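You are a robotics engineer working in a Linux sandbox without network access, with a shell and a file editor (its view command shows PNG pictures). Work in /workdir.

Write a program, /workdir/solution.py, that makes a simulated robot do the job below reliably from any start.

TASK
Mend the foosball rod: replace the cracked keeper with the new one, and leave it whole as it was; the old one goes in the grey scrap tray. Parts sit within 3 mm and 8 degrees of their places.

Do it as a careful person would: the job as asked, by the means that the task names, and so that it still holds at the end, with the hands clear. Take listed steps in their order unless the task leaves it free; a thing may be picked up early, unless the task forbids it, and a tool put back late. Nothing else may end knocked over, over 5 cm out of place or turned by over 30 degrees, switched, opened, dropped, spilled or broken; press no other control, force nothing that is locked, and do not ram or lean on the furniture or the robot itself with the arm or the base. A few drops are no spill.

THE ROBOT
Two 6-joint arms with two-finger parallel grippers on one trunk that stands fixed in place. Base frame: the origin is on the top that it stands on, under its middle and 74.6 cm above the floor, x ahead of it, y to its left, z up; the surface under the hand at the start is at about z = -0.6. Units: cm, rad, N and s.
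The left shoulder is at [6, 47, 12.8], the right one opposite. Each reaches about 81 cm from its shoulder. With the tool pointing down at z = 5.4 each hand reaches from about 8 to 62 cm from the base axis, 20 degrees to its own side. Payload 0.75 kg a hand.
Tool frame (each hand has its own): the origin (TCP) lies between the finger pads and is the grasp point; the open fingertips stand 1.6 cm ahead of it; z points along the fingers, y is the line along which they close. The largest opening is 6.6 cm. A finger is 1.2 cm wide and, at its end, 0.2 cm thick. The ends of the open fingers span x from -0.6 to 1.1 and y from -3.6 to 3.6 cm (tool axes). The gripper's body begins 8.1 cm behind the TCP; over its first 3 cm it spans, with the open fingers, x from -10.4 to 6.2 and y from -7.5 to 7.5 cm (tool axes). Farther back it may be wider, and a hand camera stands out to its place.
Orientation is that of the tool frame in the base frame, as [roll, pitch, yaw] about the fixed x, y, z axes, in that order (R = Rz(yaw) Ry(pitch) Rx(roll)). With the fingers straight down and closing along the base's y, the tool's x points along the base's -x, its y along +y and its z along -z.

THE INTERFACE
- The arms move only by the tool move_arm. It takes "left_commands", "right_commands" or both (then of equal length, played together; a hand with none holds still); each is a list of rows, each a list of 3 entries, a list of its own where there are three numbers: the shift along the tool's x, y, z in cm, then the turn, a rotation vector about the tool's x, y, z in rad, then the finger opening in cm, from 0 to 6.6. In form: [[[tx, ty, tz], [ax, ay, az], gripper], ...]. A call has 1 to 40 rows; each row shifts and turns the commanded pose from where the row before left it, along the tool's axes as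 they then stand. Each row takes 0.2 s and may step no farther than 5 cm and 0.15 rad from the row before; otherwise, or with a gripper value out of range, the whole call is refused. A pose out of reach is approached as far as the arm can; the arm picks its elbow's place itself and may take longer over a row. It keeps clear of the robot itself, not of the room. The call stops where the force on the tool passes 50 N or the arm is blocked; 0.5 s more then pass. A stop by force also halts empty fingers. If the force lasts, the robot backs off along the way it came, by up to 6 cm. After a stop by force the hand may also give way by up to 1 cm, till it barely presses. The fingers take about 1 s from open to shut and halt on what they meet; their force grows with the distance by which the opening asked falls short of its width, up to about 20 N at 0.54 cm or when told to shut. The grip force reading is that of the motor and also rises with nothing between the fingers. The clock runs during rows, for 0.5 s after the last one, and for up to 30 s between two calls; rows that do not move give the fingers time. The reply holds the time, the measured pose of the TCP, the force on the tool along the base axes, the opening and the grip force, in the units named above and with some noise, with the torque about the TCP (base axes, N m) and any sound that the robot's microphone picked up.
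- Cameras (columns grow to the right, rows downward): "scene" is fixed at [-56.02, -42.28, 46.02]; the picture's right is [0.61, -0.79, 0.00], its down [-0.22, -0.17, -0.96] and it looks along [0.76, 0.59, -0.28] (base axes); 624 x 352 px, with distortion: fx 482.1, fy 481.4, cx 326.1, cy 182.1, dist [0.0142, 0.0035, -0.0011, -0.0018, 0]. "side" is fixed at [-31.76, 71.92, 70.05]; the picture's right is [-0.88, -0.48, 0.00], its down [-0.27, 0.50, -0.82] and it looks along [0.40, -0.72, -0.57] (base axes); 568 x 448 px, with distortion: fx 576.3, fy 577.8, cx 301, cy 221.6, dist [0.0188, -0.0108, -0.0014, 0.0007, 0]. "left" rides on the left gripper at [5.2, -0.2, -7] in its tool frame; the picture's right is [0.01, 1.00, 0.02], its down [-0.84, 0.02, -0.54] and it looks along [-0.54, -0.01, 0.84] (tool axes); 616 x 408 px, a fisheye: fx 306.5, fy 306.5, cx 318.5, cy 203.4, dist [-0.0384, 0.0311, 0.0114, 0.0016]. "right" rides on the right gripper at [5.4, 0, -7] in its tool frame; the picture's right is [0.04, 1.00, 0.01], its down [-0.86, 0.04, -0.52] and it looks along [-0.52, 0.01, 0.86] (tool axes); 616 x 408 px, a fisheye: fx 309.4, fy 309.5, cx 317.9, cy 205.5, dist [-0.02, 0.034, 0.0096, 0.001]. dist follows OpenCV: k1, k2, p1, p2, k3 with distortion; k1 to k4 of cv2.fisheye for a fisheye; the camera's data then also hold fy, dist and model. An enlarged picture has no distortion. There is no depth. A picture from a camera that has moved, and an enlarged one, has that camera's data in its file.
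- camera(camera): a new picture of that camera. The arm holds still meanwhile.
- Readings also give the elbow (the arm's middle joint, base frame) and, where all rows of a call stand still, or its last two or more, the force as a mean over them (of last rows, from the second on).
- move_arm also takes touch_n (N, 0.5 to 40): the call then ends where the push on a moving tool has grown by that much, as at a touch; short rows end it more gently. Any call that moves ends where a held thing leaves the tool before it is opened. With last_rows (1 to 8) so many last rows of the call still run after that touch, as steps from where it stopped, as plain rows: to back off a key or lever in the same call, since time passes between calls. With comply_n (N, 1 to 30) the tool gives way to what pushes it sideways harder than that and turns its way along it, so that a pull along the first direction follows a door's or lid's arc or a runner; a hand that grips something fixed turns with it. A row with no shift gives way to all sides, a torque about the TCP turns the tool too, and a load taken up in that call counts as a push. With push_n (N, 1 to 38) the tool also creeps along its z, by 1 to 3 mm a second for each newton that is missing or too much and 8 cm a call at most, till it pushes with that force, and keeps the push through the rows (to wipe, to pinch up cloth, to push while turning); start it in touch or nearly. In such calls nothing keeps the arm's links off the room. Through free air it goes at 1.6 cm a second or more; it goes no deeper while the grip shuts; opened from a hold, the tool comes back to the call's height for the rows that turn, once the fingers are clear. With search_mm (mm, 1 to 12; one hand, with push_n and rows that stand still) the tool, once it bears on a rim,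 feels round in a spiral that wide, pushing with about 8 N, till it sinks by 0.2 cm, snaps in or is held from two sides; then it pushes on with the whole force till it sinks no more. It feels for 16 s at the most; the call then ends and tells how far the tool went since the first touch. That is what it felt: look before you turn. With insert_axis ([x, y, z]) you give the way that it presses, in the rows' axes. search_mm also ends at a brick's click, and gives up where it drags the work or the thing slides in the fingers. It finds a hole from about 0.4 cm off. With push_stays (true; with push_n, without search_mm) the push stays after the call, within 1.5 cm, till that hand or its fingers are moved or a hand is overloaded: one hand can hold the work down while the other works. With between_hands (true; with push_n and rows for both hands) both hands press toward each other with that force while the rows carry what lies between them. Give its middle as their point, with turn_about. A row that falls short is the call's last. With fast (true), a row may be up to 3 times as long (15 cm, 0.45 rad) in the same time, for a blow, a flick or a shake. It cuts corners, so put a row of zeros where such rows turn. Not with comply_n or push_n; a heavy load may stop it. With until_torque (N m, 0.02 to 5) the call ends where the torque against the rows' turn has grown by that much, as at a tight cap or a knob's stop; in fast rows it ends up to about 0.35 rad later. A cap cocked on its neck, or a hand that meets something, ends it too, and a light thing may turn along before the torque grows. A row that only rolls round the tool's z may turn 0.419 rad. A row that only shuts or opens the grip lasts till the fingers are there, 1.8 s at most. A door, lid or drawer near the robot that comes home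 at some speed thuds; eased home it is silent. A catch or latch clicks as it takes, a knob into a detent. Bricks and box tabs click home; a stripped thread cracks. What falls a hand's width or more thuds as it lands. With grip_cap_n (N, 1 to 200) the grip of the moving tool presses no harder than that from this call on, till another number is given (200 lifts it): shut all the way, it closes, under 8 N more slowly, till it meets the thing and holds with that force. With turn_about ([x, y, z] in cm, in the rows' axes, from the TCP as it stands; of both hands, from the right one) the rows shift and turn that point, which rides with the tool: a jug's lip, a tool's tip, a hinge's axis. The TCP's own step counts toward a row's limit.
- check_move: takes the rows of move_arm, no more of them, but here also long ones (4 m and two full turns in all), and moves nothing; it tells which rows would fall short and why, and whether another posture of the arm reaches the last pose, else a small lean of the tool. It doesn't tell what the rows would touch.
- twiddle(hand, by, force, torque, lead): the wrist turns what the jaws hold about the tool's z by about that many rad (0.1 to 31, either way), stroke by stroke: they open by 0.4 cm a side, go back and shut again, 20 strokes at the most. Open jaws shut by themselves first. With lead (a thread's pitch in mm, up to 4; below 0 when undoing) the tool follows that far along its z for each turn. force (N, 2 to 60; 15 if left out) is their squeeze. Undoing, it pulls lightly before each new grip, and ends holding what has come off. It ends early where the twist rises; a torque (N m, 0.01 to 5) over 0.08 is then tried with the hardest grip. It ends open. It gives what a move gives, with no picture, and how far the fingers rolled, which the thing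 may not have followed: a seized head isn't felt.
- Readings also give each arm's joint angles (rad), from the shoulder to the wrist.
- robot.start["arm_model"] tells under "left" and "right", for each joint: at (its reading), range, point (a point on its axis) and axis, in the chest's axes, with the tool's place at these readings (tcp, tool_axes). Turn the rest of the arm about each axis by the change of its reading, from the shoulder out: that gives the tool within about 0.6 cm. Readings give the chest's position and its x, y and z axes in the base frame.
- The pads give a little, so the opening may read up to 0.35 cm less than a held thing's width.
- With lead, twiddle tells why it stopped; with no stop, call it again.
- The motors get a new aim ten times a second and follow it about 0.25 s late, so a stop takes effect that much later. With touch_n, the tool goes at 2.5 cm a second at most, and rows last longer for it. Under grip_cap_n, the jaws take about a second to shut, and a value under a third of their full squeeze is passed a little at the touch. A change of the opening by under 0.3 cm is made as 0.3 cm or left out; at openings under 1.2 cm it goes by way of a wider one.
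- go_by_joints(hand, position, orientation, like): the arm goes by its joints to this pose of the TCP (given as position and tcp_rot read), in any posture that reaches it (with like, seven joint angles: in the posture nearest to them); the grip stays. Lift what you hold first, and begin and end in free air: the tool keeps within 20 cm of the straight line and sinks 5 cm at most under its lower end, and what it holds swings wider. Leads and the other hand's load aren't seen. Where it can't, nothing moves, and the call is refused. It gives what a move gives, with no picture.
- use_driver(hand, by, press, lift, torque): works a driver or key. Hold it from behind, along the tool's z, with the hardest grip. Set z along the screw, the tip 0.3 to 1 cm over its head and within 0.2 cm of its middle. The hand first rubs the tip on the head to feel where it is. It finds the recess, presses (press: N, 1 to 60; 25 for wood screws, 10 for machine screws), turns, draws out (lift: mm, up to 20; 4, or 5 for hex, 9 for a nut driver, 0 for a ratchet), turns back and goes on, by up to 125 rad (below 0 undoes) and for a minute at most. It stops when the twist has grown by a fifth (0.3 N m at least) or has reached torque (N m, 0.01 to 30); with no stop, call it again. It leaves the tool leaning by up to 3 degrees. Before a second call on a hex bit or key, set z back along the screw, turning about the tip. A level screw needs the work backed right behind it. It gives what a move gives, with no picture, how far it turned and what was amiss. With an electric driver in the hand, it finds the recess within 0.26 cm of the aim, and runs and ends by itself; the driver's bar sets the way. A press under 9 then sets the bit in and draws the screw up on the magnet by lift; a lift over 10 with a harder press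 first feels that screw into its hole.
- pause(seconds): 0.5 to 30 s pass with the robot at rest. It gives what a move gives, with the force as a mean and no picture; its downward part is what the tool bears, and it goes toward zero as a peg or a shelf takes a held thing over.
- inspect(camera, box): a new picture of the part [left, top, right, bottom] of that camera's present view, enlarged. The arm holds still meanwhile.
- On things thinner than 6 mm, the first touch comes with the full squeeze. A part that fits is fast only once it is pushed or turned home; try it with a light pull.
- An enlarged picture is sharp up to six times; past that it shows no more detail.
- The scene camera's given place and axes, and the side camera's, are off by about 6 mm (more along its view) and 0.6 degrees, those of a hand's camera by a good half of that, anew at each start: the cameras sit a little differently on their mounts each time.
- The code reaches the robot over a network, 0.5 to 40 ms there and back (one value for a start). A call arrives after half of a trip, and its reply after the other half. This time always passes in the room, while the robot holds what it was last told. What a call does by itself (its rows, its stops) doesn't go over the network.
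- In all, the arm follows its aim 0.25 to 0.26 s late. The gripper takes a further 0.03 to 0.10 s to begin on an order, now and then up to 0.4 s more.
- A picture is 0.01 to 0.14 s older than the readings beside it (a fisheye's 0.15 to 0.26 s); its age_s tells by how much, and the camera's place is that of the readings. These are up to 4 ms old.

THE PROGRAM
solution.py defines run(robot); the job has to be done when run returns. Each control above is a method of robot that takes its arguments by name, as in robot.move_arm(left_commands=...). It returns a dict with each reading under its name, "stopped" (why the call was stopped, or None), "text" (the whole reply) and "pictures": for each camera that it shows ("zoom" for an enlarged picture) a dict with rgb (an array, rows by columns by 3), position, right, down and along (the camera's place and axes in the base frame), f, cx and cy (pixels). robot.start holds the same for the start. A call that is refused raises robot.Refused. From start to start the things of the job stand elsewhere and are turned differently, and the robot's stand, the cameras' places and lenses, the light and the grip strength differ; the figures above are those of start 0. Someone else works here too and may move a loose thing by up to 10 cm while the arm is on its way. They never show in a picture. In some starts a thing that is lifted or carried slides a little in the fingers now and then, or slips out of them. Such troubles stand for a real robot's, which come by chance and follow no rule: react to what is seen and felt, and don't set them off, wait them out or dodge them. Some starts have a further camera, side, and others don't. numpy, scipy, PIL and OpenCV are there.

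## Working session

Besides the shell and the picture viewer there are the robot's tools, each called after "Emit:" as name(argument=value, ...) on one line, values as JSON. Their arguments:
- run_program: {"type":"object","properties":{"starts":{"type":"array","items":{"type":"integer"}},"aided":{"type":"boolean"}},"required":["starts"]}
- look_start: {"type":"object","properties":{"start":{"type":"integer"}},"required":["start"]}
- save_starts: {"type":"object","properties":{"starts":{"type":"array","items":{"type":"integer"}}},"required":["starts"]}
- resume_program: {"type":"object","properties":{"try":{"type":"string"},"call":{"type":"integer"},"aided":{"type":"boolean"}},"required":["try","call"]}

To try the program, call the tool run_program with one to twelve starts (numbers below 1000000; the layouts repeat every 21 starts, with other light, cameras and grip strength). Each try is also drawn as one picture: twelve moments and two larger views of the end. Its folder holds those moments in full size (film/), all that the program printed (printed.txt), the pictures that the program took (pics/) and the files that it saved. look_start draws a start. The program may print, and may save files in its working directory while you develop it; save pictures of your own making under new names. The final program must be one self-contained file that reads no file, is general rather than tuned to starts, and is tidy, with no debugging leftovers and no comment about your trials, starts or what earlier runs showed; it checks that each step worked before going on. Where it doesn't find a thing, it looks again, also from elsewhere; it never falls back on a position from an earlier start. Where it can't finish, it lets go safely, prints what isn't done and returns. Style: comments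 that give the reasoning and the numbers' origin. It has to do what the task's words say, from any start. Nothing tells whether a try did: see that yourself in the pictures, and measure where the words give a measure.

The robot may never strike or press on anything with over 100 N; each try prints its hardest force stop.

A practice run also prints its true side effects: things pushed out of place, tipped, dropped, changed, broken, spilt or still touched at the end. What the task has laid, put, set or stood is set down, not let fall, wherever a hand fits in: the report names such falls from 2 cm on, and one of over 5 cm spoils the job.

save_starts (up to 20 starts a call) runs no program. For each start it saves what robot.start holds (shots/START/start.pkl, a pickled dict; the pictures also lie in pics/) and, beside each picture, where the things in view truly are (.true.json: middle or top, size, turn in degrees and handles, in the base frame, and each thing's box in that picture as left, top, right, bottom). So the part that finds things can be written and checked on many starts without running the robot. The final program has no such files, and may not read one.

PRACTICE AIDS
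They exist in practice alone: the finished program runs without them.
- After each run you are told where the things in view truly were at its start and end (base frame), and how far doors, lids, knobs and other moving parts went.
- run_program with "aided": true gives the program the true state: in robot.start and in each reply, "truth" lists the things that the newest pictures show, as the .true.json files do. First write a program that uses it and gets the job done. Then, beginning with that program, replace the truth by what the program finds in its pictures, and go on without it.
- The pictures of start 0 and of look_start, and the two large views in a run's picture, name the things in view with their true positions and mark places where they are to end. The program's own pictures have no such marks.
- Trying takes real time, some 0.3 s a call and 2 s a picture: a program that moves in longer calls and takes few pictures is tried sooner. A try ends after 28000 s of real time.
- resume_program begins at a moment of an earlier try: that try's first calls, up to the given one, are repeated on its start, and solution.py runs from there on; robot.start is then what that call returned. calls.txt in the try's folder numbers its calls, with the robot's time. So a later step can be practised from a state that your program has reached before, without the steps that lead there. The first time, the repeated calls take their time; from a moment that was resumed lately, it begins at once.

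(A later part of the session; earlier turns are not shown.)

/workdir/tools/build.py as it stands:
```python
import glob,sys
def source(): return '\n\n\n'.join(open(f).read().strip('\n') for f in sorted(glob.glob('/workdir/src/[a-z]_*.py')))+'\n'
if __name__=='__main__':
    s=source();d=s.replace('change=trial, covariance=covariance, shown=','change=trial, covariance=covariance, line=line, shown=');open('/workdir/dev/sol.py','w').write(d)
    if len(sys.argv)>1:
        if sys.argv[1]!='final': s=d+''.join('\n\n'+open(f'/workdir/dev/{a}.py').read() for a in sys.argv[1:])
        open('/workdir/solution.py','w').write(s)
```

```bash
cd /workdir && grep -n "tray" src/[e-g]_*.py | head -120
```

```text
src/f_eyes.py:73:    def confirm_tray(self, shapes):
src/f_eyes.py:74:        """Measures the tray in the size that suits it best, or forgets it if it isn't
src/f_eyes.py:77:        world, frame, views, votes = self.world, self.world.frames["tray"], [], [(0, None, [])]
src/f_eyes.py:79:            views.append(self.view(camera, None if camera in HANDS else self.around("tray", 3)))
src/f_eyes.py:81:        world.loosen("tray", spread((0.3, 0.3, 0.02), (0.005, 0.005, 0.06)))
src/f_eyes.py:84:            fits = list(filter(None, (view and match(world, view, ["tray"]) for view in views)))
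src/f_eyes.py:120:        least = 0.82 if name in ("bumper", "tray") else 0.7  # any dark corner is a bit like these
src/g_job.py:13:TRAYS = [tray_shape(*sizes) for sizes in itertools.product((1.02, 0.98, 1.06, 0.94), repeat=2)]
src/g_job.py:18:HOVER = 4.0  # over the tray's floor; its walls stand 3.2 cm above that
src/g_job.py:27:        for name in "tray", "leaflet":
src/g_job.py:70:        if self.held(name) or not (self.known(name) and self.known("tray")):
src/g_job.py:72:        corners = apply(self.world.place(name, "tray"), PARTS[name].shape.corners)
src/g_job.py:73:        # The tray is measured to within 1 cm, and a keeper on its side stands above the rim.
src/g_job.py:74:        return (np.abs(corners) < self.world.frames["tray"].shape.corners.max(0) + (1, 1, 2)).all()
src/g_job.py:77:        """Whether a keeper lies in the tray, or at least stands safely on the table."""
src/g_job.py:130:        self.locate_tray()
src/g_job.py:132:    def locate_tray(self):
src/g_job.py:133:        """Measures the tray again, since someone may move it, and seeks it if need be."""
src/g_job.py:135:        if self.known("tray") and eyes.confirm_tray([self.world.frames["tray"].shape]):
src/g_job.py:137:        if not any(eyes.find(["tray"], camera, rests, TRAYS) and eyes.confirm_tray(TRAYS)
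src/g_job.py:139:            raise Setback("the scrap tray is not to be seen")
src/g_job.py:305:        for other in set(self.world.bodies()) & {"post", "tray", *PARTS} - {name}:
src/g_job.py:542:        """How best to lay a keeper in the tray. The hand can't tilt far enough to hold
src/g_job.py:545:        tray, by_faces = self.at("tray"), abs(grasp[1, 1]) > 0.7
src/g_job.py:546:        tray = shift((*tray[:2, 3], TABLE)) @ spin(np.arctan2(tray[1, 0], tray[0, 0]) * Z)
src/g_job.py:557:            # stays there, since sliding it would drag the tray.
src/g_job.py:559:            arc = (tray @ spin((turn + askew) * DEG * Z) @ shift(landing) @ spin(lean * DEG * X)
src/g_job.py:566:        inner = self.world.frames["tray"].shape.corners.max(0) - 0.3
src/g_job.py:567:        spans = np.abs(apply(inv(tray) @ arcs[:, [0, -1]], PARTS[name].shape.corners)).max((1, 2))
src/g_job.py:575:        self.locate_tray()
src/g_job.py:589:            self.locate_tray()
src/g_job.py:591:            raise Setback("the tray doesn't stay in its place")
src/g_job.py:607:        self.locate_tray()
src/g_job.py:622:        if arm.held in (None, "old"):  # with the cracked keeper, it may be hiding the tray
src/g_job.py:676:        # If the right hand can't get to the tray, the left one does it when it is free.
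src/g_job.py:690:        return ([] if self.scrapped("old") else ["the cracked keeper isn't in the scrap tray"]) + [
```

```bash
cd /workdir && cp -r src old/v35 && python3 tools/build.py final && cat src/g_job.py
```

```text
# ---------------------------------------------------------------------------
# The job. The right hand, on the bumper's side, does all that goes along the
# rod. The left one draws the pin and keeps it until it is wanted again, unless
# the robot's post is in its way.
# ---------------------------------------------------------------------------

# Where the hands wait and look (x, y, z and heading in the base frame): high and to
# the side, with the camera, which leans 32 degrees, turned to the table's middle.
LOOKOUTS = {"left": [(22, 32, 24, 58), (6, 28, 24, 100), (18, 12, 24, 0), (14, 8, 24, 120)],
            "right": [(16, -26, 24, -80), (14, -12, 24, -150), (18, -14, 24, 20),
                      (8, -24, 24, -150)]}
TITLES = {"old": "cracked keeper", "new": "new keeper", "pin": "lock pin", "bumper": "bumper"}
TRAYS = [tray_shape(*sizes) for sizes in itertools.product((1.02, 0.98, 1.06, 0.94), repeat=2)]
# Forces as read, in N: the stated 20 to pull and 28 to press, with the joints'
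# friction on top, yet under the robot's own stop at 50.
PULL, PRESS = 38, 43
PADS = (0.2, 0, 0.6)  # the point between the pads' middles, in tool axes
HOVER = 4.0  # over the tray's floor; its walls stand 3.2 cm above that


class Job:
    def __init__(self, robot):
        self.world = World(robot.start)
        self.world.put("stand", None, shift(ROD_HEIGHT * Z), spread(0, 0))
        for name, part in PARTS.items():
            self.world.put(name, "stand", part.seat, spread(0.04, 0.02))
        for name in "tray", "leaflet":
            self.world.put(name, "stand", pose(), spread(0, 0))
        self.eyes = Eyes(robot, self.world)
        self.left, self.right = self.arms = [Arm(robot, self.world, hand) for hand in HANDS]
        self.pressed = {"pin", "bumper"}  # the parts that have been pushed home
        self.run_up = 0.0  # as much as there is room for, of the part that is being lined up

    # How things stand

    def at(self, name):
        return self.world.place(name, "stand")

    def known(self, name):
        return bool(self.world.frames[name].shape)

    def held(self, name):
        return name in (self.left.held, self.right.held)

    def misfit(self, name):
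        """How a part lies from its seat, in the seat's axes: x is the way off."""
        misses = offset(PARTS[name].seat, self.at(name) @ PARTS[name].alike)
        return misses[length(misses[:, 3:]).argmin()]

    def mounted(self, name, depth=0.0):
        """Whether a part is on the rod, or in it, at least so deep."""
        miss = self.misfit(name)
        return (self.known(name) and -1 < miss[0] < PARTS[name].stroke - depth
                and length(miss[1:3]) < 0.7)

    def seated(self, name):
        """Pushed home and within two thirds of the 3 mm and 8 degrees asked for;
        the last third is left for the error of measuring. Round parts may be spun."""
        miss = self.misfit(name)
        return (name in self.pressed and self.known(name) and not self.held(name)
                and length(miss[:3]) < 0.2 and length(miss[3 if name == "new" else 4:]) < 5.3 * DEG)

    def off(self, name):
        return self.known(name) and not self.mounted(name)

    def aside(self, name):
        return self.off(name) and not self.held(name)

    def scrapped(self, name):
        if self.held(name) or not (self.known(name) and self.known("tray")):
            return False
        corners = apply(self.world.place(name, "tray"), PARTS[name].shape.corners)
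        # The tray is measured to within 1 cm, and a keeper on its side stands above the rim.
        return (np.abs(corners) < self.world.frames["tray"].shape.corners.max(0) + (1, 1, 2)).all()

    def stowed(self, name):
        """Whether a keeper lies in the tray, or at least stands safely on the table."""
        return self.scrapped(name) or self.aside(name) and self.at(name)[2, 2] > 0.99

    # Finding things

    def cameras(self, arm):
        return [arm.hand] + self.world.fixed

    def retire(self, arm, number=0):
        x, y, z, heading = LOOKOUTS[arm.hand][number]
        goal = inv(self.world.place("stand")) @ shift((x, y, z)) @ spin(heading * DEG * Z)
        if length(offset(arm.tool, goal @ spin(np.pi * X))) > 3:
            arm.travel(goal @ spin(np.pi * X))

    def viewpoints(self, first):
        """Cameras to search with: as they stand, and then free hands from other places."""
        yield from first
        for number, arm in itertools.product(range(4), self.arms):
            if not arm.held:
                self.retire(arm, number)
                arm.grip(6.6)
                yield from self.cameras(arm) if number == 0 else [arm.hand]
                self.retire(arm)

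    def survey(self):
        """Finds the rod, and calibrates all cameras and both arms on it."""
        world, eyes = self.world, self.eyes
        for arm in self.arms:
            self.retire(arm)
            eyes.use(eyes.view(arm.hand), [arm.hand])  # the fingers tell how the camera sits
        for name in eyes.landmarks[1:]:
            world.frames[name].shape = PARTS[name].shape
        # It lies across in front of the robot, with the bumper to the right.
        rests = shift(ROD_HEIGHT * Z) @ turns(Z, range(-140, -39, 5))
        if not any(eyes.find(eyes.landmarks, camera, rests, [STAND])
                   for camera in self.viewpoints(world.fixed)):
            raise Setback("the rod is not to be seen")
        for camera in world.fixed:
            eyes.use(eyes.view(camera, eyes.around("stand", 2)), eyes.landmarks)
            close = np.vstack([eyes.around("old", 1), eyes.around("bumper", 1)])
            eyes.use(eyes.view(camera, close), eyes.landmarks)
        for hand in HANDS:
            eyes.use(eyes.view(hand), eyes.landmarks)
        self.find("new", world.fixed + ["right"])
        eyes.look("new", world.fixed)
        # The leaflet stands behind the work. All beyond its nearest corner is kept free,
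        # or all that the work doesn't need if it isn't recognised.
        foot = max(8, self.at("new")[1, 3] + 2.5)
        if eyes.find(["leaflet"], "scene", resting(0, pose(), range(-30, 31, 3)), [LEAFLET]):
            foot = max(foot, apply(self.at("leaflet"), LEAFLET.corners)[:, 1].min() - 2)
        world.put("leaflet", "stand", shift((0, foot, TABLE)) @ LEAN, spread(0, 0),
                  Shape([block((-30, 30), (0, 20), (3, 30))]))
        self.retire(self.left, 1)  # from here it sees its whole side between the fingers
        self.locate_tray()

    def locate_tray(self):
        """Measures the tray again, since someone may move it, and seeks it if need be."""
        eyes, rests = self.eyes, resting(0, pose(), range(0, 180, 8))
        if self.known("tray") and eyes.confirm_tray([self.world.frames["tray"].shape]):
            return
        if not any(eyes.find(["tray"], camera, rests, TRAYS) and eyes.confirm_tray(TRAYS)
                   for camera in self.viewpoints(self.cameras(self.left))):
            raise Setback("the scrap tray is not to be seen")

    def find(self, name, cameras):
        """Seeks a loose part all over the table."""
        rests = np.concatenate(PARTS[name].rests)
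        if not any(self.eyes.find([name], camera, rests, [PARTS[name].shape])
                   for camera in self.viewpoints(cameras)):
            raise Setback(f"the {TITLES[name]} is not to be seen")

    def stayed(self, name, cameras):
        """Measures a loose part again, since someone may move it. True if it is
        still in its place, False if not, None if that is hidden."""
        before = self.at(name)
        self.world.loosen(name, spread((0.3, 0.3, 0.02), (0.005, 0.005, 0.06)))
        return self.eyes.look(name, cameras) and bool(length(offset(before, self.at(name))) < 1.5)

    def remeasure(self, name, doubt, cameras):
        """Looks for a part close to where it was, and failing that farther round."""
        for share in 0.1, 0.7:
            self.world.loosen(name, share * doubt)
            seen = self.eyes.look(name, cameras)
            if seen:
                break
        return seen

    # Holding things

    def width(self, name, grasp):
        """A part's width between the pads."""
        solid = min(PARTS[name].shape.solids, key=lambda solid: solid.distance(apply(grasp, PADS)))
        return np.ptp(apply(inv(grasp), solid.corners)[:, 1])

    def check_hold(self, arm, cameras):
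        """Measures how the part sits in the fingers now, since it may slide and
        swing there. True if it was seen."""
        if arm.gap < 1.2:  # the thinnest part, the pin's head, reads 1.6
            raise Setback(f"the {TITLES[arm.held]} slipped out of the fingers")
        return self.remeasure(arm.held, spread((1, 0.15, 1), (0.1, 0.5, 0.1)), cameras)

    def carry(self, arm, goal):
        """Brings the held part to a pose through free air."""
        self.check_hold(arm, [arm.hand])
        for _ in range(3):
            arm.travel(goal @ self.world.place(arm.hand, arm.held))
            if not self.check_hold(arm, self.cameras(arm)):
                break
            miss = offset(goal, self.at(arm.held))
            if length(miss[:3]) < 1.5 and length(miss[3:]) < 0.15:
                return
        raise Setback(f"the {TITLES[arm.held]} isn't where the hand should have it")

    def lift(self, arm):
        arm.line(shift(3 * Z) @ arm.tool, 0.8)

    def take(self, arm, name, grasp):
        """Closes the hand on a part, in this pose relative to it. The hand comes
        closer in stages, and goes on only while it sees the part in its place."""
        world, width, loose = self.world, self.width(name, grasp), not self.mounted(name)
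        play = np.outer((0.6, 0.15), np.abs(PARTS[name].seat[:3, 0])).ravel()  # along its guide
        arm.grip(min(width + 1.6, 6.6))
        arm.travel(self.at(name) @ grasp @ shift(-7 * Z))
        for back in 7, 3.5, 0, 0:
            cameras = self.cameras(arm) if back == 7 else [arm.hand]
            seen = self.stayed(name, cameras) if loose else self.remeasure(name, play, [arm.hand])
            if loose and not seen:
                arm.line(arm.tool @ shift((back - 7) * Z))
                self.find(name, self.cameras(arm))
            elif back and not seen:  # it may be in view from another side
                arm.barred.append(self.at(name) @ grasp)
            if not seen and (back or loose):
                raise Setback(f"the {TITLES[name]} doesn't show where it was")
            if back == 3.5 and loose and name == "bumper" and self.eyes.turn_bumper(arm.hand):
                raise Setback("the bumper lies the other way round")
            if back == 7 and name != "new" and not self.mounted("new") and self.known("new"):
                if self.stayed("new", cameras) is False:
                    raise Setback("the new keeper has moved, and may be in the way")
            arm.settle(self.at(name) @ grasp @ shift(-back * Z), 0.18 + back / 20)
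        arm.grip(0)
        if name in self.eyes.landmarks:
            self.eyes.landmarks.remove(name)
        arm.held = name
        self.pressed.discard(name)
        world.attach(name, arm.hand)
        world.loosen(name, spread(0.1, 0.03))
        if not width - 0.5 < arm.gap < width + 0.3:  # the pads give by up to 0.35 cm
            self.let_go(arm)
            raise Setback(f"the fingers missed the {TITLES[name]}")
        self.check_hold(arm, [arm.hand])

    def let_go(self, arm):
        """Opens, backs off along the fingers, and looks where the part stayed. One
        that was on the rod may be anywhere between the fingers' place and its seat."""
        name, arm.held = arm.held, None
        self.world.attach(name, "stand")
        places, miss = [self.at(name)], self.misfit(name)
        if length(miss[1:3]) < 1 and miss[0] < PARTS[name].stroke + 4:
            places += [PARTS[name].seat @ shift(x * X) for x in np.arange(0, miss[0], 1.5)]
        arm.grip(min(max(arm.gap, 2) + 1.5, 6.6))
        arm.line(arm.tool @ shift(-7 * Z), 0.8)
        for place, doubt in [(places[0], 0.25)] + [(place, 0.65) for place in places]:
            self.world.put(name, "stand", place, spread(doubt, doubt / 4), PARTS[name].shape)
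            if self.eyes.look(name, self.cameras(arm)):
                return
        self.world.frames[name].shape = None

    def seat_merits(self, arm, name, grasps, ignore=(), stroke=np.inf):
        """For each grasp and each way round that the part can sit, the least merit
        of the hand's poses along the part's stroke, or along this much of it."""
        part, ignore, merits = PARTS[name], [name, *ignore], []
        spare = name != "pin"  # toward the post there is no room to spare: a run-up is cut short
        stations = np.linspace(0, part.stroke + spare * part.run_up, 2 + int(part.stroke / 2.5))
        places = part.seat @ shift(np.outer(stations.clip(max=stroke), X)) @ part.alike[:, None]
        for grasp in grasps:
            width, tools = self.width(name, grasp), places @ grasp
            merits.append(np.min([
                arm.merit(tools, ignore, width + spare, (name, inv(grasp))).min(1),
                arm.merit(tools[:, 0], ignore, width + 1),  # letting go
                2 * arm.merit(tools[:, 0] @ shift(-7 * Z), ignore, 4)], 0))  # the way out
        return np.array(merits)

    def reachable(self, arm, name, grasps, ignore=()):
        """Those grasps that will do for a part where it is now, the best first."""
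        widths = np.array([self.width(name, grasp) for grasp in grasps]).round(1)
        merits = np.zeros(len(grasps))
        for width in set(widths):
            merits[widths == width] = arm.merit(
                self.at(name) @ grasps[widths == width, None] @ shift(np.outer((0, -3, -7), Z)),
                [name, *ignore], width + 1.6).min(1)
        # A hold away from the part's middle, or from the pads', is a last resort.
        merits /= np.interp(length(apply(grasps, PADS)[:, 0]), (0.35, 0.5), (1, 3))
        order = np.argsort(-merits)[:min((merits > 0.02).sum(), 40)]
        return grasps[order], merits[order]

    def best_grasp(self, arm, name, ignore=(), laying=True, stroke=np.inf):
        """The grasp that best suits a part's place and all that is to be done with
        it, and its merit."""
        along_rod = name != "old" or self.mounted(name)
        grasps, *merits = self.reachable(
            arm, name, PARTS[name].grasps if along_rod else PARTS[name].holds, ignore)
        if not len(grasps):
            return None, -1
        if along_rod:
            ways = self.seat_merits(arm, name, grasps, ignore, stroke)
            turn = offset(PARTS[name].seat @ PARTS[name].alike, self.at(name))[:, 3:]
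            merits.append(ways[:, length(turn).argmin()] if self.mounted(name) else ways.max(1))
        if name == "old" and laying:  # once it is off the rod, it could also be taken anew
            merits.append([max(self.plan_laying(arm, name, grasp)[0], 0.1 * along_rod)
< truncated lines 286-413 >
... self.make_room(arm, name)
        grasp, merit = self.best_grasp(arm, name)
        if merit < 0.05:
            near = len(self.reachable(arm, name, PARTS[name].holds)[0])
            self.shift_aside(arm if near else self.right, name)
            raise Setback(f"the {TITLES[name]} had to be moved first")
        self.take(arm, name, grasp)
        self.lift(arm)

    def line_up(self, arm, name, aim):
        """Brings the held part into the mouth of its guide."""
        part, way = PARTS[name], PARTS[name].seat[:3, 0]
        # Steps all in one direction, each corrected by a look: no joint has to
        # turn round through its slack just before the mouth.
        for gap in np.arange(part.run_up, -0.4, -0.3):
            for _ in range(3 if gap > 0.2 else 1):
                goal = shift(min(gap, self.run_up) * way) @ aim
                if not arm.line(goal @ self.world.place(arm.hand, name)):
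                    # The robot halts short of its own post, so the run-up has to be shorter.
                    reached = self.misfit(name)[0] - part.stroke
                    self.run_up = max(min(reached, self.run_up) - 0.25, 0)
                    arm.line(shift((self.run_up - reached) * way) @ arm.tool)
                self.check_hold(arm, self.cameras(arm) if 0.2 < gap < 0.4 else [arm.hand])
                if length(offset(aim, self.at(name))[1:3]) < 0.15 + gap / 6:
                    break

    def enter(self, arm, name, aim):
        """Pushes a part that is lined up till it bites. False if it doesn't."""
        part, way = PARTS[name], PARTS[name].seat[:3, 0]
        # From some 15 N on, a part that has missed shifts in the fingers. So a harder push
        # needs it to be seen within its taper's reach, and the hardest past the taper.
        for limit, within, depth in (14, 0.5, -1), (20, 0.25, 0), (34, 0.25, 0.7):
            if length(self.misfit(name)[1:3]) > within or not self.mounted(name, depth):
                break
            # Since it could skid on the round rod, the hand keeps within 1 mm of the aim.
            miss = (aim - self.at(name))[:3, 3]
            self.press(arm, name, part.bite + 0.2 - miss @ way, limit,
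                       lane=miss - (miss @ way) * way + [[-0.1], [0.1]])
            self.check_hold(arm, [arm.hand])
            if self.mounted(name, part.bite):
                return True
        return False

    def thread(self, arm, name):
        """Lines the held part up in front of its stroke, and slides it in till it bites."""
        part, way = PARTS[name], PARTS[name].seat[:3, 0]
        merits = self.seat_merits(arm, name, [self.world.place(arm.hand, name)])[0]
        if merits.max() < -0.5:  # the hand's outline is generous by that much
            self.park(arm, self.free_places(arm, name))
            raise Setback(f"the {TITLES[name]} needs a better grip")
        mouth = shift(part.stroke * way) @ part.seat @ part.alike[merits.argmax()]
        self.carry(arm, shift(part.run_up * way + 3 * Z) @ mouth)
        self.run_up = part.run_up
        for attempt in range(4):
            # The tapers catch 2 mm of error. After two misses the aim is varied by 1.5.
            aim = shift(np.cross(way, RANDOM.normal(0, 0.15 * (attempt > 1), 3))) @ mouth
            self.line_up(arm, name, aim)
            if self.enter(arm, name, aim):
                return
            arm.slide(way, part.stroke + min(self.run_up, 0.5) - self.misfit(name)[0], 22)
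            if name == "pin":
                self.check_keeper(arm)
            self.check_hold(arm, self.cameras(arm))
        raise Setback(f"the {TITLES[name]} doesn't go in")

    def check_keeper(self, arm):
        """A pin that misses the rod's hole can drag the keeper along the rod."""
        self.world.loosen("new", spread((0.5, 0, 0), (0.1, 0, 0)))
        if not (self.eyes.look("new", self.world.fixed + [arm.hand]) and self.seated("new")):
            self.eyes.landmarks = ["stand"]
            self.pressed.discard("new")
            raise Setback("the new keeper has left its seat")

    def press(self, arm, name, distance, limit=PRESS, **options):
        """Pushes a part toward its seat, and listens for it to snap in."""
        arm.slide(-PARTS[name].seat[:3, 0], distance, limit, "snap", **options)
        if "snap" in arm.heard:
            self.pressed.add(name)

    def press_with_tips(self, arm, name):
        """Presses on the end of the pin or the bumper with shut fingers, which can't
        slip. False if there is no room for that."""
        part, way = PARTS[name], PARTS[name].seat[:3, 0]
        tips = shift((part.shape.corners[:, 0].max() + 0.9) * X)  # their edge stays 3 mm off
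        poses = grasps(tips @ turns(X, range(0, 360, 20)), 1.2)
        merits = arm.merit(self.at(name) @ poses[:, None] @ shift(np.outer((0, -4), Z)), (), 0)
        if merits.min(1).max() < 0.02:
            return False
        best = poses[(merits.min(1).clip(max=0.5) * (1.5 - poses[:, 0, 2])).argmax()]
        arm.travel(self.at(name) @ best @ shift(-4 * Z))
        self.eyes.look(name, [arm.hand])
        arm.grip(0)
        arm.settle(self.at(name) @ best, 0.15)
        self.press(arm, name, self.misfit(name)[0] + 1)
        arm.line(arm.tool @ shift(-5 * Z))
        arm.grip(4)
        self.world.put(name, "stand", part.seat @ spin(self.misfit(name)[3] * X),
                       spread(0.1 + 0.4 * np.abs(way), 0.05), part.shape)
        if self.eyes.look(name, self.cameras(arm)):
            self.pressed.add(name)  # with the full force; whether it is home is now seen
        return True

    def put_on(self, arm, name):
        if arm.held != name:
            self.unload(arm)
        if arm.held or not self.mounted(name):
            if not arm.held:
                self.fetch(arm, name)
            self.thread(arm, name)
        elif name == "new" or not self.press_with_tips(arm, name):
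            self.take_mounted(arm, name, self.misfit(name)[0])
            if name == "new":  # friction on the rod can keep it from hanging upright
                arm.line(spin(-self.misfit(name)[3] * X) @ arm.tool)
        if arm.held:
            if name == "new":  # it only rests against the collar
                self.press(arm, name, self.misfit(name)[0] + 0.3, 28)
                self.pressed.add(name)
            elif name not in self.pressed:
                self.press(arm, name, self.misfit(name)[0] + 0.4)
            self.check_hold(arm, [arm.hand])
            self.let_go(arm)
        if not self.seated(name):
            raise Setback(f"the {TITLES[name]} isn't home")
        if name not in self.eyes.landmarks:
            self.eyes.landmarks.append(name)

    # Clearing up

    def plan_laying(self, arm, name, grasp):
        """How best to lay a keeper in the tray. The hand can't tilt far enough to hold
        it level there, so its foot is set down first and it swings down in the fingers.
        Returns the merit, and the keeper's and the tool's poses during that swing."""
        tray, by_faces = self.at("tray"), abs(grasp[1, 1]) > 0.7
        tray = shift((*tray[:2, 3], TABLE)) @ spin(np.arctan2(tray[1, 0], tray[0, 0]) * Z)
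        # The floor is 0.4 cm thick, and the keeper's middle lies 2.1 cm below its bore.
        flat = (shift((2.1, 0, 0.4 + (1.8 if by_faces else 1.4))) @ spin(90 * DEG * Y)
                @ spin((0 if by_faces else 90) * DEG * Z))
        foot, plans = np.array([-6.55, 0, 0.9]), []
        # Askew by 24 degrees it still fits; that and a lean get the forearm past the post.
        for turn, askew, lean, alike, swing in itertools.product(
                (0, 180), range(-24, 25, 12), range(-20, 21, 10), PARTS[name].alike,
                range(0, 61, 12)):
            # The foot's upper edge, 2.4 cm high, leans toward the wall as the keeper rises.
            # It lands two thirds of that farther in, which leaves the head just room, and
            # stays there, since sliding it would drag the tray.
            landing = foot + (1.6 * np.sin(swing * DEG), 0, 2 * abs(lean) * DEG)
            arc = (tray @ spin((turn + askew) * DEG * Z) @ shift(landing) @ spin(lean * DEG * X)
                   @ turns(Y, np.linspace(-swing, 0, 13)) @ shift(-foot) @ flat @ alike)
            pads = apply(arc @ grasp, PADS)[:, 0]
            plans.append((1 - 0.005 * (swing + abs(askew) + abs(lean)), arc,
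                          shift(pads - pads[0]) @ arc[0] @ grasp))
        ease, arcs, tools = map(np.array, zip(*plans))
        # With less than 1 cm to spare inside the walls, the head may land on the rim.
        inner = self.world.frames["tray"].shape.corners.max(0) - 0.3
        spans = np.abs(apply(inv(tray) @ arcs[:, [0, -1]], PARTS[name].shape.corners)).max((1, 2))
        ease *= np.interp((inner - spans)[:, :2].min(1), (-0.8, 1), (0.1, 1))
        stations = shift(np.outer((HOVER, 0, 0), Z)) @ tools[:, [0, 0, -1]]
        merits = arm.merit(stations, [name], self.width(name, grasp) + 1.2)
        merits = ease * merits.min(1).clip(max=0.9)
        return merits.max(), arcs[merits.argmax()], tools[merits.argmax()]

    def scrap(self, arm, name):
        self.locate_tray()
        if self.scrapped(name):
            return
        if not arm.held:
            self.fetch(arm, name)
        for _ in range(4):
            merit, arc, tools = self.plan_laying(arm, name, self.world.place(arm.hand, name))
            if merit < 0:
                self.park(arm, self.free_places(arm, name))
                raise Setback(f"the {TITLES[name]} needs a better grip")
            miss = offset(shift(HOVER * Z) @ arc[0], self.at(name))
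            if length(miss[:3]) < 2 and length(miss[3:]) < 0.3:
                break
            self.carry(arm, shift(HOVER * Z) @ arc[0])
            self.locate_tray()
        else:
            raise Setback("the tray doesn't stay in its place")
        arm.settle(shift((HOVER - 0.5) * Z) @ tools[0], 0.5)
        arm.settle(tools[0], 0.5)
        arm.play(arm.posture(tools, arm.angles))
        reached = np.abs(tools[:, 2, 3] - arm.tool[2, 3]).argmin()
        self.world.frames[name].local = inv(tools[reached]) @ arc[reached]
        self.set_down(arm, tools[-1, 2, 3], 15)  # 6 N more, as the pads resist the swing

    def check(self):
        """With the hands clear, measures every part afresh against the stand."""
        for arm in self.arms:
            self.retire(arm)
        self.eyes.landmarks = ["stand"]
        for name in filter(self.known, PARTS):
            if self.remeasure(name, spread(1, 0.3), [*HANDS] + self.world.fixed) is False:
                self.world.frames[name].shape = None
        self.locate_tray()

    # When something goes wrong

    def recover(self, arm):
        """Takes a hand out of the work. What is on the rod or has slipped is let go."""
        arm.relax()
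        if arm.held and (arm.gap < 1.2 or self.mounted(arm.held, PARTS[arm.held].bite)):
            self.let_go(arm)
        elif arm.held and self.mounted(arm.held):
            arm.slide(PARTS[arm.held].seat[:3, 0], PARTS[arm.held].bite + 0.3, PULL)
        elif not arm.held and arm.tool[2, 3] < 6:
            arm.line(arm.tool @ shift(-6 * Z))
        # Perhaps a picture has misled the arm's calibration, so it is trusted less.
        self.world.loosen(arm.hand + " arm", spread(0.006, 0.01))
        if arm.held in (None, "old"):  # with the cracked keeper, it may be hiding the tray
            self.retire(arm)

    def attempt(self, action, *arguments):
        try:
            action(*arguments)
            return True
        except (Setback, self.eyes.robot.Refused) as trouble:
            print(f"Setback: {trouble}.")
            return False

    def unload(self, arm):
        """Frees a hand that has no further use for what it holds."""
        def park():
            self.park(arm, self.free_places(arm, arm.held))
        for _ in range(2):
            if arm.held and not self.attempt(park):
                self.attempt(self.recover, arm)
        if arm.held:
            self.attempt(arm.slide, -Z, arm.tool[2, 3] - TABLE, 9)
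            self.attempt(self.let_go, arm)

    def achieve(self, aim, action, arm, name, tries=7):
        """Tries one step, with the other hand out of the way, until its aim is met.
        A part that has got lost is sought first."""
        def step():
            self.retire(self.left if arm is self.right else self.right)
            if not self.known(name):
                self.find(name, self.cameras(arm))
            if not aim(name):
                action(arm, name)
        for _ in range(tries):
            if not aim(name) and not self.attempt(step):
                self.attempt(self.recover, arm)
        return aim(name)

    def assemble(self, helper):
        """Puts the parts on in the leaflet's order. After a setback it goes on with the
        first one that isn't home, since a step that fails may undo the one before."""
        steps = (self.right, "new"), (helper, "pin"), (self.right, "bumper")
        return any(all(self.achieve(self.seated, self.put_on, arm, name, 1) for arm, name in steps)
                   for _ in range(14))

    def mend(self):
        left, right = self.arms
        if not (any(self.attempt(self.survey) for _ in range(3))
                and self.achieve(self.aside, self.put_by, right, "bumper")):
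            return
        # Only if the post keeps the left hand from the pin does the right one take it.
        helper = max(self.arms, key=lambda arm: min(self.best_grasp(arm, "pin", ["new"])[1], 0.08))
        drawn, draw = (self.off, self.take_off) if helper is left else (self.aside, self.put_by)
        if not (self.achieve(drawn, draw, helper, "pin")
                and self.achieve(self.off, self.take_off, right, "old")):
            return
        # If the right hand can't get to the tray, the left one does it when it is free.
        self.achieve(self.stowed, self.scrap, right, "old")
        self.unload(right)
        for _ in range(2):  # what the check finds amiss gets a second round
            if self.mounted("pin") and self.misfit("new")[0] > 1:  # it went in beside the keeper
                self.achieve(drawn, draw, helper, "pin")
            whole = self.assemble(helper)
            self.unload(left)
            self.unload(right)
            self.achieve(self.scrapped, self.scrap, left, "old")
            if not whole or self.attempt(self.check) and not self.undone():
                return

    def undone(self):
        return ([] if self.scrapped("old") else ["the cracked keeper isn't in the scrap tray"]) + [
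            f"the {TITLES[name]} isn't home on the rod"
            for name in ("new", "pin", "bumper") if not self.seated(name)]


def run(robot):
    job = Job(robot)
    job.mend()
    for arm in job.arms:
        job.unload(arm)
        job.attempt(job.retire, arm)
    print(f"Not done: {'; '.join(job.undone())}." if job.undone() else "The rod is mended.")
```

```bash
cd /workdir && cat src/f_eyes.py
```

```text
# ---------------------------------------------------------------------------
# Looking: which pictures to take, and what to believe of them.
# ---------------------------------------------------------------------------

GOOD = 0.62  # a right fit has 75 to 100 % of its silhouette on edges, a chance one under half


class Eyes:
    def __init__(self, robot, world):
        self.robot, self.world = robot, world
        self.landmarks = ["stand", "old", "pin", "bumper"]  # what is known to stay put
        self.sought = set()  # what hasn't been followed from a known pose on

    def view(self, camera, points=None):
        """An enlarged picture of these points (stand's frame), or a wide one without
        them. None if they lie outside the camera's view."""
        lens = self.robot.start["pictures"][camera]
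        size, centre = np.array(lens["rgb"].shape[1::-1]), np.array([lens["cx"], lens["cy"]])
        # Farther out than 36 degrees a fisheye's picture stretches too much.
        limits = np.array([centre - 195, centre + 195] if camera in HANDS else [0 * size, size])
        low, high = limits
        if points is not None:
            local = apply(self.world.place("stand", camera + " eye"), points)
            angles = np.arctan2(length(local[:, :2]), local[:, 2])[:, None].clip(max=1.4)
            radii = angles if camera in HANDS else np.tan(angles)
            pixels = (centre + lens["f"] * radii * unit(local[:, :2])).clip(*limits)
            low, high = pixels.min(0), pixels.max(0)
            if (high - low).min() < 5:
                return None
        half = np.maximum((high - low) / 2, size / 12)  # sharp up to six times
        box = np.array([(low + high) / 2 - half, (low + high) / 2 + half]).clip(0, size)
        picture = self.robot.inspect(camera=camera, box=box.astype(int).ravel().tolist())
        picture = picture["pictures"]["zoom"]
        if camera in HANDS:
            self.world.follow(camera, read_camera(picture) @ inv(self.world.mounts[camera]))
        return View(camera, picture)

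    def around(self, name, margin):
        """The corners of a box round a body, in the stand's frame."""
        corners = self.world.frames[name].shape.corners
        box = itertools.product(*zip(corners.min(0) - margin, corners.max(0) + margin))
        return apply(self.world.place(name, "stand"), list(box))

    def use(self, view, names):
        """Corrects the world by what a picture shows of a group of bodies. Returns
        for each that should show whether it did."""
        seen = {}
        while view and names:
            fit = match(self.world, view, names)
            # A scrap of outline would fit anywhere within a wide doubt.
            unsure = self.world.doubt(names[0], view.eye)[:3].max() > 0.7
            if not fit or not fit.shares or unsure and fit.shown < 0.3:
                break
            worst = min(fit.shares, key=fit.shares.get)
            # Gloss and shade wash colours out, so the better the edges fit the less is asked.
            if fit.shares[worst] >= GOOD and fit.colour > min(0.25, 1.05 - fit.shares[worst]):
                self.world.accept(fit.change, fit.covariance)
                return {**seen, **dict.fromkeys(fit.shares, True)}
            seen[worst], names = False, [name for name in names if name != worst]
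        return seen

    def look(self, name, cameras):
        """Measures a body with each of these cameras. True if one of them saw it,
        False if none did that should have, None if it is hidden from all."""
        verdicts = []
        for camera in cameras:
            margin = 2 + 2 * self.world.doubt(name, camera + " eye")[:3].max()
            view = self.view(camera, None if camera in HANDS else self.around(name, margin))
            self.use(view, [other for other in self.landmarks if other != name])
            verdicts += self.use(view, [name]).values()
        return max(verdicts, default=None)

    def confirm_tray(self, shapes):
        """Measures the tray in the size that suits it best, or forgets it if it isn't
        there. Any straight edge is like a part of its rim, so no camera is trusted
        alone: they vote, each by how much of it they see."""
        world, frame, views, votes = self.world, self.world.frames["tray"], [], [(0, None, [])]
        for camera in [*HANDS] + world.fixed:
            views.append(self.view(camera, None if camera in HANDS else self.around("tray", 3)))
            self.use(views[-1], self.landmarks)
        world.loosen("tray", spread((0.3, 0.3, 0.02), (0.005, 0.005, 0.06)))
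        for shape in shapes:
            frame.shape = shape
            fits = list(filter(None, (view and match(world, view, ["tray"]) for view in views)))
            if fits:
                votes.append((np.average([fit.quality for fit in fits],
                                         weights=[fit.shown for fit in fits]), shape, fits))
        quality, frame.shape, fits = max(votes, key=lambda vote: vote[0])
        if quality < 0.72:  # right fits get some 90 %, those moved along a wall up to 70
            frame.shape = None
            return False
        best = max(fits, key=lambda fit: (fit.quality - 0.5) * fit.shown)
        world.accept(best.change, best.covariance)
        return True

    def turn_bumper(self, hand):
        """Only a close picture tells a found bumper's ends apart, by the bevel on the
        closed one. Puts its pose right, and returns True if it was end for end."""
        if "bumper" not in self.sought:
            return False
        world, view, fits = self.world, self.view(hand), []
        frame, doubt = world.frames["bumper"], spread(0.15, 0.03)
        world.loosen("bumper", doubt)
        for shape in REVERSED_BUMPER, BUMPER:
            frame.shape = shape
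            fits.append(match(world, view, ["bumper"]))
        wrong = all(fits) and fits[0].quality > fits[1].quality
        if wrong:
            world.put("bumper", frame.parent, frame.local @ spin(np.pi * Z), doubt, BUMPER)
        self.use(view, ["bumper"])
        return wrong

    def find(self, names, camera, rests, shapes):
        """Seeks a body, with what hangs on it, all over one camera's view. Each likely
        place gets an enlarged picture, and the best fit of all is taken if it is good."""
        world, name = self.world, names[0]
        parent, best = world.frames[name].parent, (0, None)
        # The stand is level, at a height known to 1 cm; the rest lies on its table.
        doubt = (1, 1, 0.25, 0.02, 0.02, 0.25) if parent else (1, 1, 0.7, 0, 0, 0.1)
        least = 0.82 if name in ("bumper", "tray") else 0.7  # any dark corner is a bit like these
        world.frames[name].shape = None
        twins = [world.place(other, parent)[:3, 3] for other in {"old", "new"} & {*world.bodies()}]
        wide = self.view(camera)
        if parent:
            self.use(wide, self.landmarks)
        world.frames[name].shape = shapes[0]
        for guess in guesses(world, wide, names, rests, 5):
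            if parent and any(length(guess[:3, 3] - twin) < 2.5 for twin in twins):
                continue
            world.put(name, parent, guess, doubt, shapes[0])
            view = self.view(camera, self.around(name, 3))
            # The wide picture tells neither how a keeper is twisted nor how a small
            # part lies, so all these ways compete.
            starts = [guess]
            if name in ("old", "new"):
                starts += list(guess @ turns(Z, range(30, 180, 30)))
            elif name in PARTS:
                starts += list(shift(guess[:3, 3] * (1, 1, 0)) @ rests)
            for number, (start, shape) in enumerate(itertools.product(starts, shapes)):
                world.put(name, parent, start, doubt, shape)
                fit = view and match(world, view, names)
                if number == 0 and not (fit and fit.quality > 0.3):
                    break
                if fit and fit.quality > least and fit.colour > 0.4 and fit.shown > 0.4:
                    best = max(best, (fit.quality + 0.3 * fit.colour, (start, shape, fit)),
                               key=lambda pair: pair[0])
        if not best[1]:
            world.frames[name].shape = None
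            return False
        guess, shape, fit = best[1]
        world.put(name, parent, guess, doubt, shape)
        world.accept(fit.change, fit.covariance)
        self.sought.add(name)
        return True

    def clutter(self, spots, cameras):
        """For places on the table, how unlike bare table the 5 cm round each look:
        bare, it has no strong edge and the table's usual hue. One clear view is enough."""
        disc = np.mgrid[-5:5.1:0.25, -5:5.1:0.25, 0:1].reshape(3, -1).T
        points, result = spots[:, None] + disc[length(disc) < 5], np.full(len(spots), 9.0)
        for camera in cameras:
            view = self.view(camera, points[:, ::50].reshape(-1, 3))
            if not view:
                continue
            local = apply(self.world.place("stand", view.eye), points)
            scale = view.f / np.median(local[..., 2])
            light = np.log(cv2.GaussianBlur(view.rgb, (0, 0), max(0.1 * scale, 0.5)) + 10)
            slope = np.hypot(*(length(part) for part in np.gradient(light, axis=(0, 1)))) * scale
            pixels = view.project(local)
            inside = view.holds(pixels)
            columns, rows = np.moveaxis(pixels.astype(int).clip(0, view.size - 1), -1, 0)
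            hue = (light - light.mean(2, keepdims=True))[rows, columns]
            if inside.any():
                odd = slope[rows, columns] + 4 * length(hue - np.median(hue[inside], 0))
                result = np.minimum(result, np.percentile(np.where(inside, odd, 9), 98, axis=1))
        return result
```

```bash
cd /workdir && sed -n 284,415p src/g_job.py; cat tools/scen.py; cat dev/inject.py | head -80
```

```text
        if name == "old" and laying:  # once it is off the rod, it could also be taken anew
            merits.append([max(self.plan_laying(arm, name, grasp)[0], 0.1 * along_rod)
                           for grasp in grasps])
        least = np.min(merits, 0)
        best = (least * (1 + 0.2 * np.mean(merits, 0).clip(0))).argmax()
        return grasps[best], least[best]

    # Setting things down

    def free_places(self, arm, name):
        """Poses in which a part could wait on bare table, clear of all strokes."""
        # What the left hand is to fetch should wait nearer to its side.
        wish = (2, 0) if name in ("old", "pin") else (19, 0)
        spots = np.mgrid[-35:28:1.5, -15:18:1.5, TABLE:TABLE + 1].reshape(3, -1).T
        spots = spots[spots[:, 0] < 9] if arm is self.left else spots[spots[:, 0] > -6]
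        # Clear of the rod, of the hand that slides a keeper to 4 cm beyond its end, of the
        # hand that comes for the pin, and of the table's edge.
        off_rod = length(spots[:, :2] - spots[:, :1].clip(max=ROD_END + 4) * (1, 0))
        spots = spots[(off_rod > (7 if name in ("old", "new") else 5))
                      & ((np.abs(spots[:, 0]) > 9) | (spots[:, 1] > 0))
                      & (apply(self.world.place("stand"), spots)[:, 0] > -1)]
        for other in set(self.world.bodies()) & {"post", "tray", *PARTS} - {name}:
            apart = length(spots[:, :2] - self.at(other)[:2, 3])
            spots = spots[apart > (8 if other in PARTS else 12)]
        rests = PARTS[name].rests[0]
        downward = turns(Z, range(0, 360, 90)) @ spin(np.pi * X)
        hands = shift(spots * (1, 1, 0) + rests[0, :3, 3] + Z)[:, None] @ downward
        merits = arm.merit(hands, [name], 4).clip(0, 0.6).mean(1)
        spots, merits = spots[merits > 0.05], merits[merits > 0.05]
        if not len(spots):
            raise Setback(f"there is no place to put the {TITLES[name]} down")
        cost = self.eyes.clutter(spots, self.cameras(arm))
        cost = cost.clip(1.5 * cost.min()) + 0.01 * length(spots[:, :2] - wish) - 0.3 * merits
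        chosen = []
        for spot in spots[np.argsort(cost)][np.sort(cost) < cost.min() + 0.25]:
            if all(length(spot - other) > 2.5 for other in chosen):
                chosen.append(spot)
        return combined(shift(np.array(chosen[:6]) * (1, 1, 0)), rests)

    def set_down(self, arm, height, limit=9):
        """Lowers the hand till what it holds is borne, which should be with the tool at
        this height, and only then lets go. Friction alone reads as up to 7 N."""
        arm.slide(-Z, arm.tool[2, 3] - height + 1, limit)
        if arm.tool[2, 3] > height + 1.5:
            arm.barred.append(arm.tool)
            raise Setback(f"the {TITLES[arm.held]} doesn't get down to its place")
        self.let_go(arm)

    def park(self, arm, places):
        """Sets the held part down in the best of these poses, turning it little."""
        name = arm.held
        grasp = self.world.place(arm.hand, name)
        rests = combined(places, PARTS[name].alike)
        for height in 0.4, 1.2:  # the fingers may reach past a small part and touch down first
            places = shift(height * Z) @ rests
            merits = arm.merit(places @ grasp, (), arm.gap + 1.5, (name, inv(grasp)))
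            if merits.max() > 0:
                break
        else:
            raise Setback(f"there is no place to put the {TITLES[name]} down")
        turn = length(offset(self.at(name), places)[:, 3:])
        goal = places[(merits * (np.linspace(1, 0.95, len(merits)) - 0.1 * turn)).argmax()]
        self.carry(arm, shift(2.5 * Z) @ goal)
        tool = goal @ self.world.place(arm.hand, name)
        arm.settle(tool, 0.2)
        self.set_down(arm, tool[2, 3] - height)

    def shift_aside(self, arm, name):
        """Takes a loose part and puts it down in a free place, the right way up."""
        places = self.free_places(arm, name)
        grasps, merits = self.reachable(arm, name, PARTS[name].holds)
        there = [arm.merit(shift(0.4 * Z) @ combined(places, PARTS[name].alike, grasp), [name],
                           self.width(name, grasp) + 1.5).max() for grasp in grasps]
        if not len(grasps) or np.minimum(merits, there).max() < 0.02:
            raise Setback(f"the {TITLES[name]} can't be taken where it lies")
        self.take(arm, name, grasps[np.minimum(merits, there).argmax()])
        self.lift(arm)
        self.park(arm, places)

    # Taking the rod apart

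    def make_room(self, arm, name):
        """Moves any loose part that stands in the way of this one."""
        for other in PARTS:
            if other == name or not self.aside(other) or self.scrapped(other):
                continue
            if self.stayed(other, self.cameras(self.right)) is False:
                self.find(other, self.cameras(self.right))
            merit = max(self.best_grasp(arm, name, (), False)[1], 0)
            if merit < 0.4 and merit < 0.7 * self.best_grasp(arm, name, [other], False)[1]:
                self.shift_aside(self.right, other)
                self.retire(self.right)

    def take_mounted(self, arm, name, stroke=np.inf):
        grasp, merit = self.best_grasp(arm, name, stroke=stroke)
        if merit < 0:
            raise Setback(f"the {TITLES[name]} can't be taken where it is")
        self.take(arm, name, grasp)

    def take_off(self, arm, name):
        """Draws a part off the rod, or the pin out of it, and keeps it in the hand."""
        part = PARTS[name]
        self.make_room(arm, name)
        self.take_mounted(arm, name)
        if name == "pin":  # without it the keeper is free to slide and swing
            self.eyes.landmarks = ["stand"]
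        # A second, light pull makes up for what the fingers slid.
        for limit, margin in (PULL, 0.2), (15, 0):
            arm.slide(part.seat[:3, 0], part.stroke + 0.5 - self.misfit(name)[0], limit)
            self.check_hold(arm, self.cameras(arm))
            if not self.mounted(name, -margin):
                return self.lift(arm)
        raise Setback(f"the {TITLES[name]} didn't come off")

    def put_by(self, arm, name):
        if not arm.held:
            self.make_room(arm, name)
        places = self.free_places(arm, name)  # while the hand's camera still sees the table
        if not arm.held:
            self.take_off(arm, name)
        self.park(arm, places)

    # Putting it together

    def fetch(self, arm, name):
        """Picks a part up, after moving and turning it if no grasp suits otherwise."""
        self.retire(arm)
        if not (self.known(name) and self.stayed(name, self.cameras(arm))):
            self.find(name, self.cameras(arm))
        self.make_room(arm, name)
        grasp, merit = self.best_grasp(arm, name)
        if merit < 0.05:
# scen.py "{start:[(scenario,args...)]}"
import sys,pickle,glob
S={}
for n,v in eval(sys.argv[1]).items():
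    s=pickle.load(open(f'/workdir/shots/{n}/start.pkl','rb'));S[tuple(s['left_position'])+tuple(s['right_position'])]=v
pickle.dump(S,open('/workdir/dev/scen.pkl','wb'))
# ---- fault injection: the scenario is chosen by the layout ----
_S=_pk.load(open('/workdir/dev/scen.pkl','rb'));_run2=run
def run(robot):
    k=min(_S,key=lambda k:length(np.array(k)-np.r_[robot.start['left_position'],robot.start['right_position']]));print('SCENARIO',_S[k])
    for s in _S[k]: globals()['_sc_'+s[0]](*s[1:])
    _run2(robot)
def _wrap(cls,n,fn):
    f=getattr(cls,n);setattr(cls,n,lambda s,*a,**k:fn(f,s,*a,**k))
def _sc_noside():
    def g(f,s,start): f(s,start);s.fixed=['scene']
    _wrap(World,'__init__',g)
def _sc_move(name,dx,dy):
    """the belief is shifted, as if the thing had been moved the other way"""
    c=[0]
    def once(s):
        if not c[0]: c[0]=1;fr=s.world.frames[name];fr.local=shift((dx,dy,0))@fr.local@spin(0.3*Z);print('MOVED',name)
    def g(f,s,arm,n,*a):
        if n==name: once(s)
        return f(s,arm,n,*a)
    def h(f,s,arm,*a):
        if name=='tray' and arm.held: once(s)
        return f(s,arm,*a)
    _wrap(Job,'take',g);_wrap(Job,'plan_laying',h)
def _sc_nolay():
    _wrap(Job,'plan_laying',lambda f,s,arm,*a:(-1,None,None) if arm is s.right else f(s,arm,*a))
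def _sc_drop(name,nth,share):
    """opens the fingers for a moment in the nth travel with this part"""
    c=[0]
    def g(f,s,path):
        if s.held==name and _tb.extract_stack()[-3].name=='travel':
            c[0]+=1
            if c[0]==nth:
                i=max(int(len(path)*share),1);f(s,path[:i]);s.grip(s.gap+1);s.grip(0);print('DROPPED',name,s.tool[:3,3].round());return f(s,path[i:]) if len(path)>i else True
        return f(s,path)
    _wrap(Arm,'play',g)
def _sc_flip(when):
    c=[0]
    def g(f,s,arm,n,*a):
        if n=='bumper' and not c[0]: c[0]=1;fr=s.world.frames[n];s.world.put(n,fr.parent,fr.local@spin(np.pi*Z),spread(.15,.03),BUMPER);print('FLIPPED')
        return f(s,arm,n,*a)
    _wrap(Job,when,g)
def _sc_rightpin():
    def g(f,s,arm,n,*a,**k):
        r=f(s,arm,n,*a,**k)
        if n=='pin' and a==(['new'],): print('MERIT',arm.hand,round(r[1],2));return r[0],(r[1] if arm is s.right else 0)
        return r
    _wrap(Job,'best_grasp',g)
def _sc_skid(dx,dz,blind=False):
    """the first press of the pin runs off to the side"""
    c=[0]
    def g(f,s,*a,**k):
        if s.held=='pin' and 'lane' in k and not c[0]:
            c[0]=1;s.line(shift((dx,0.15,dz))@s.tool,0.3);print('SKIDDED')
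        return f(s,*a,**k)
    _wrap(Arm,'slide',g)
    if blind: Job.check_keeper=lambda s,arm:None
```

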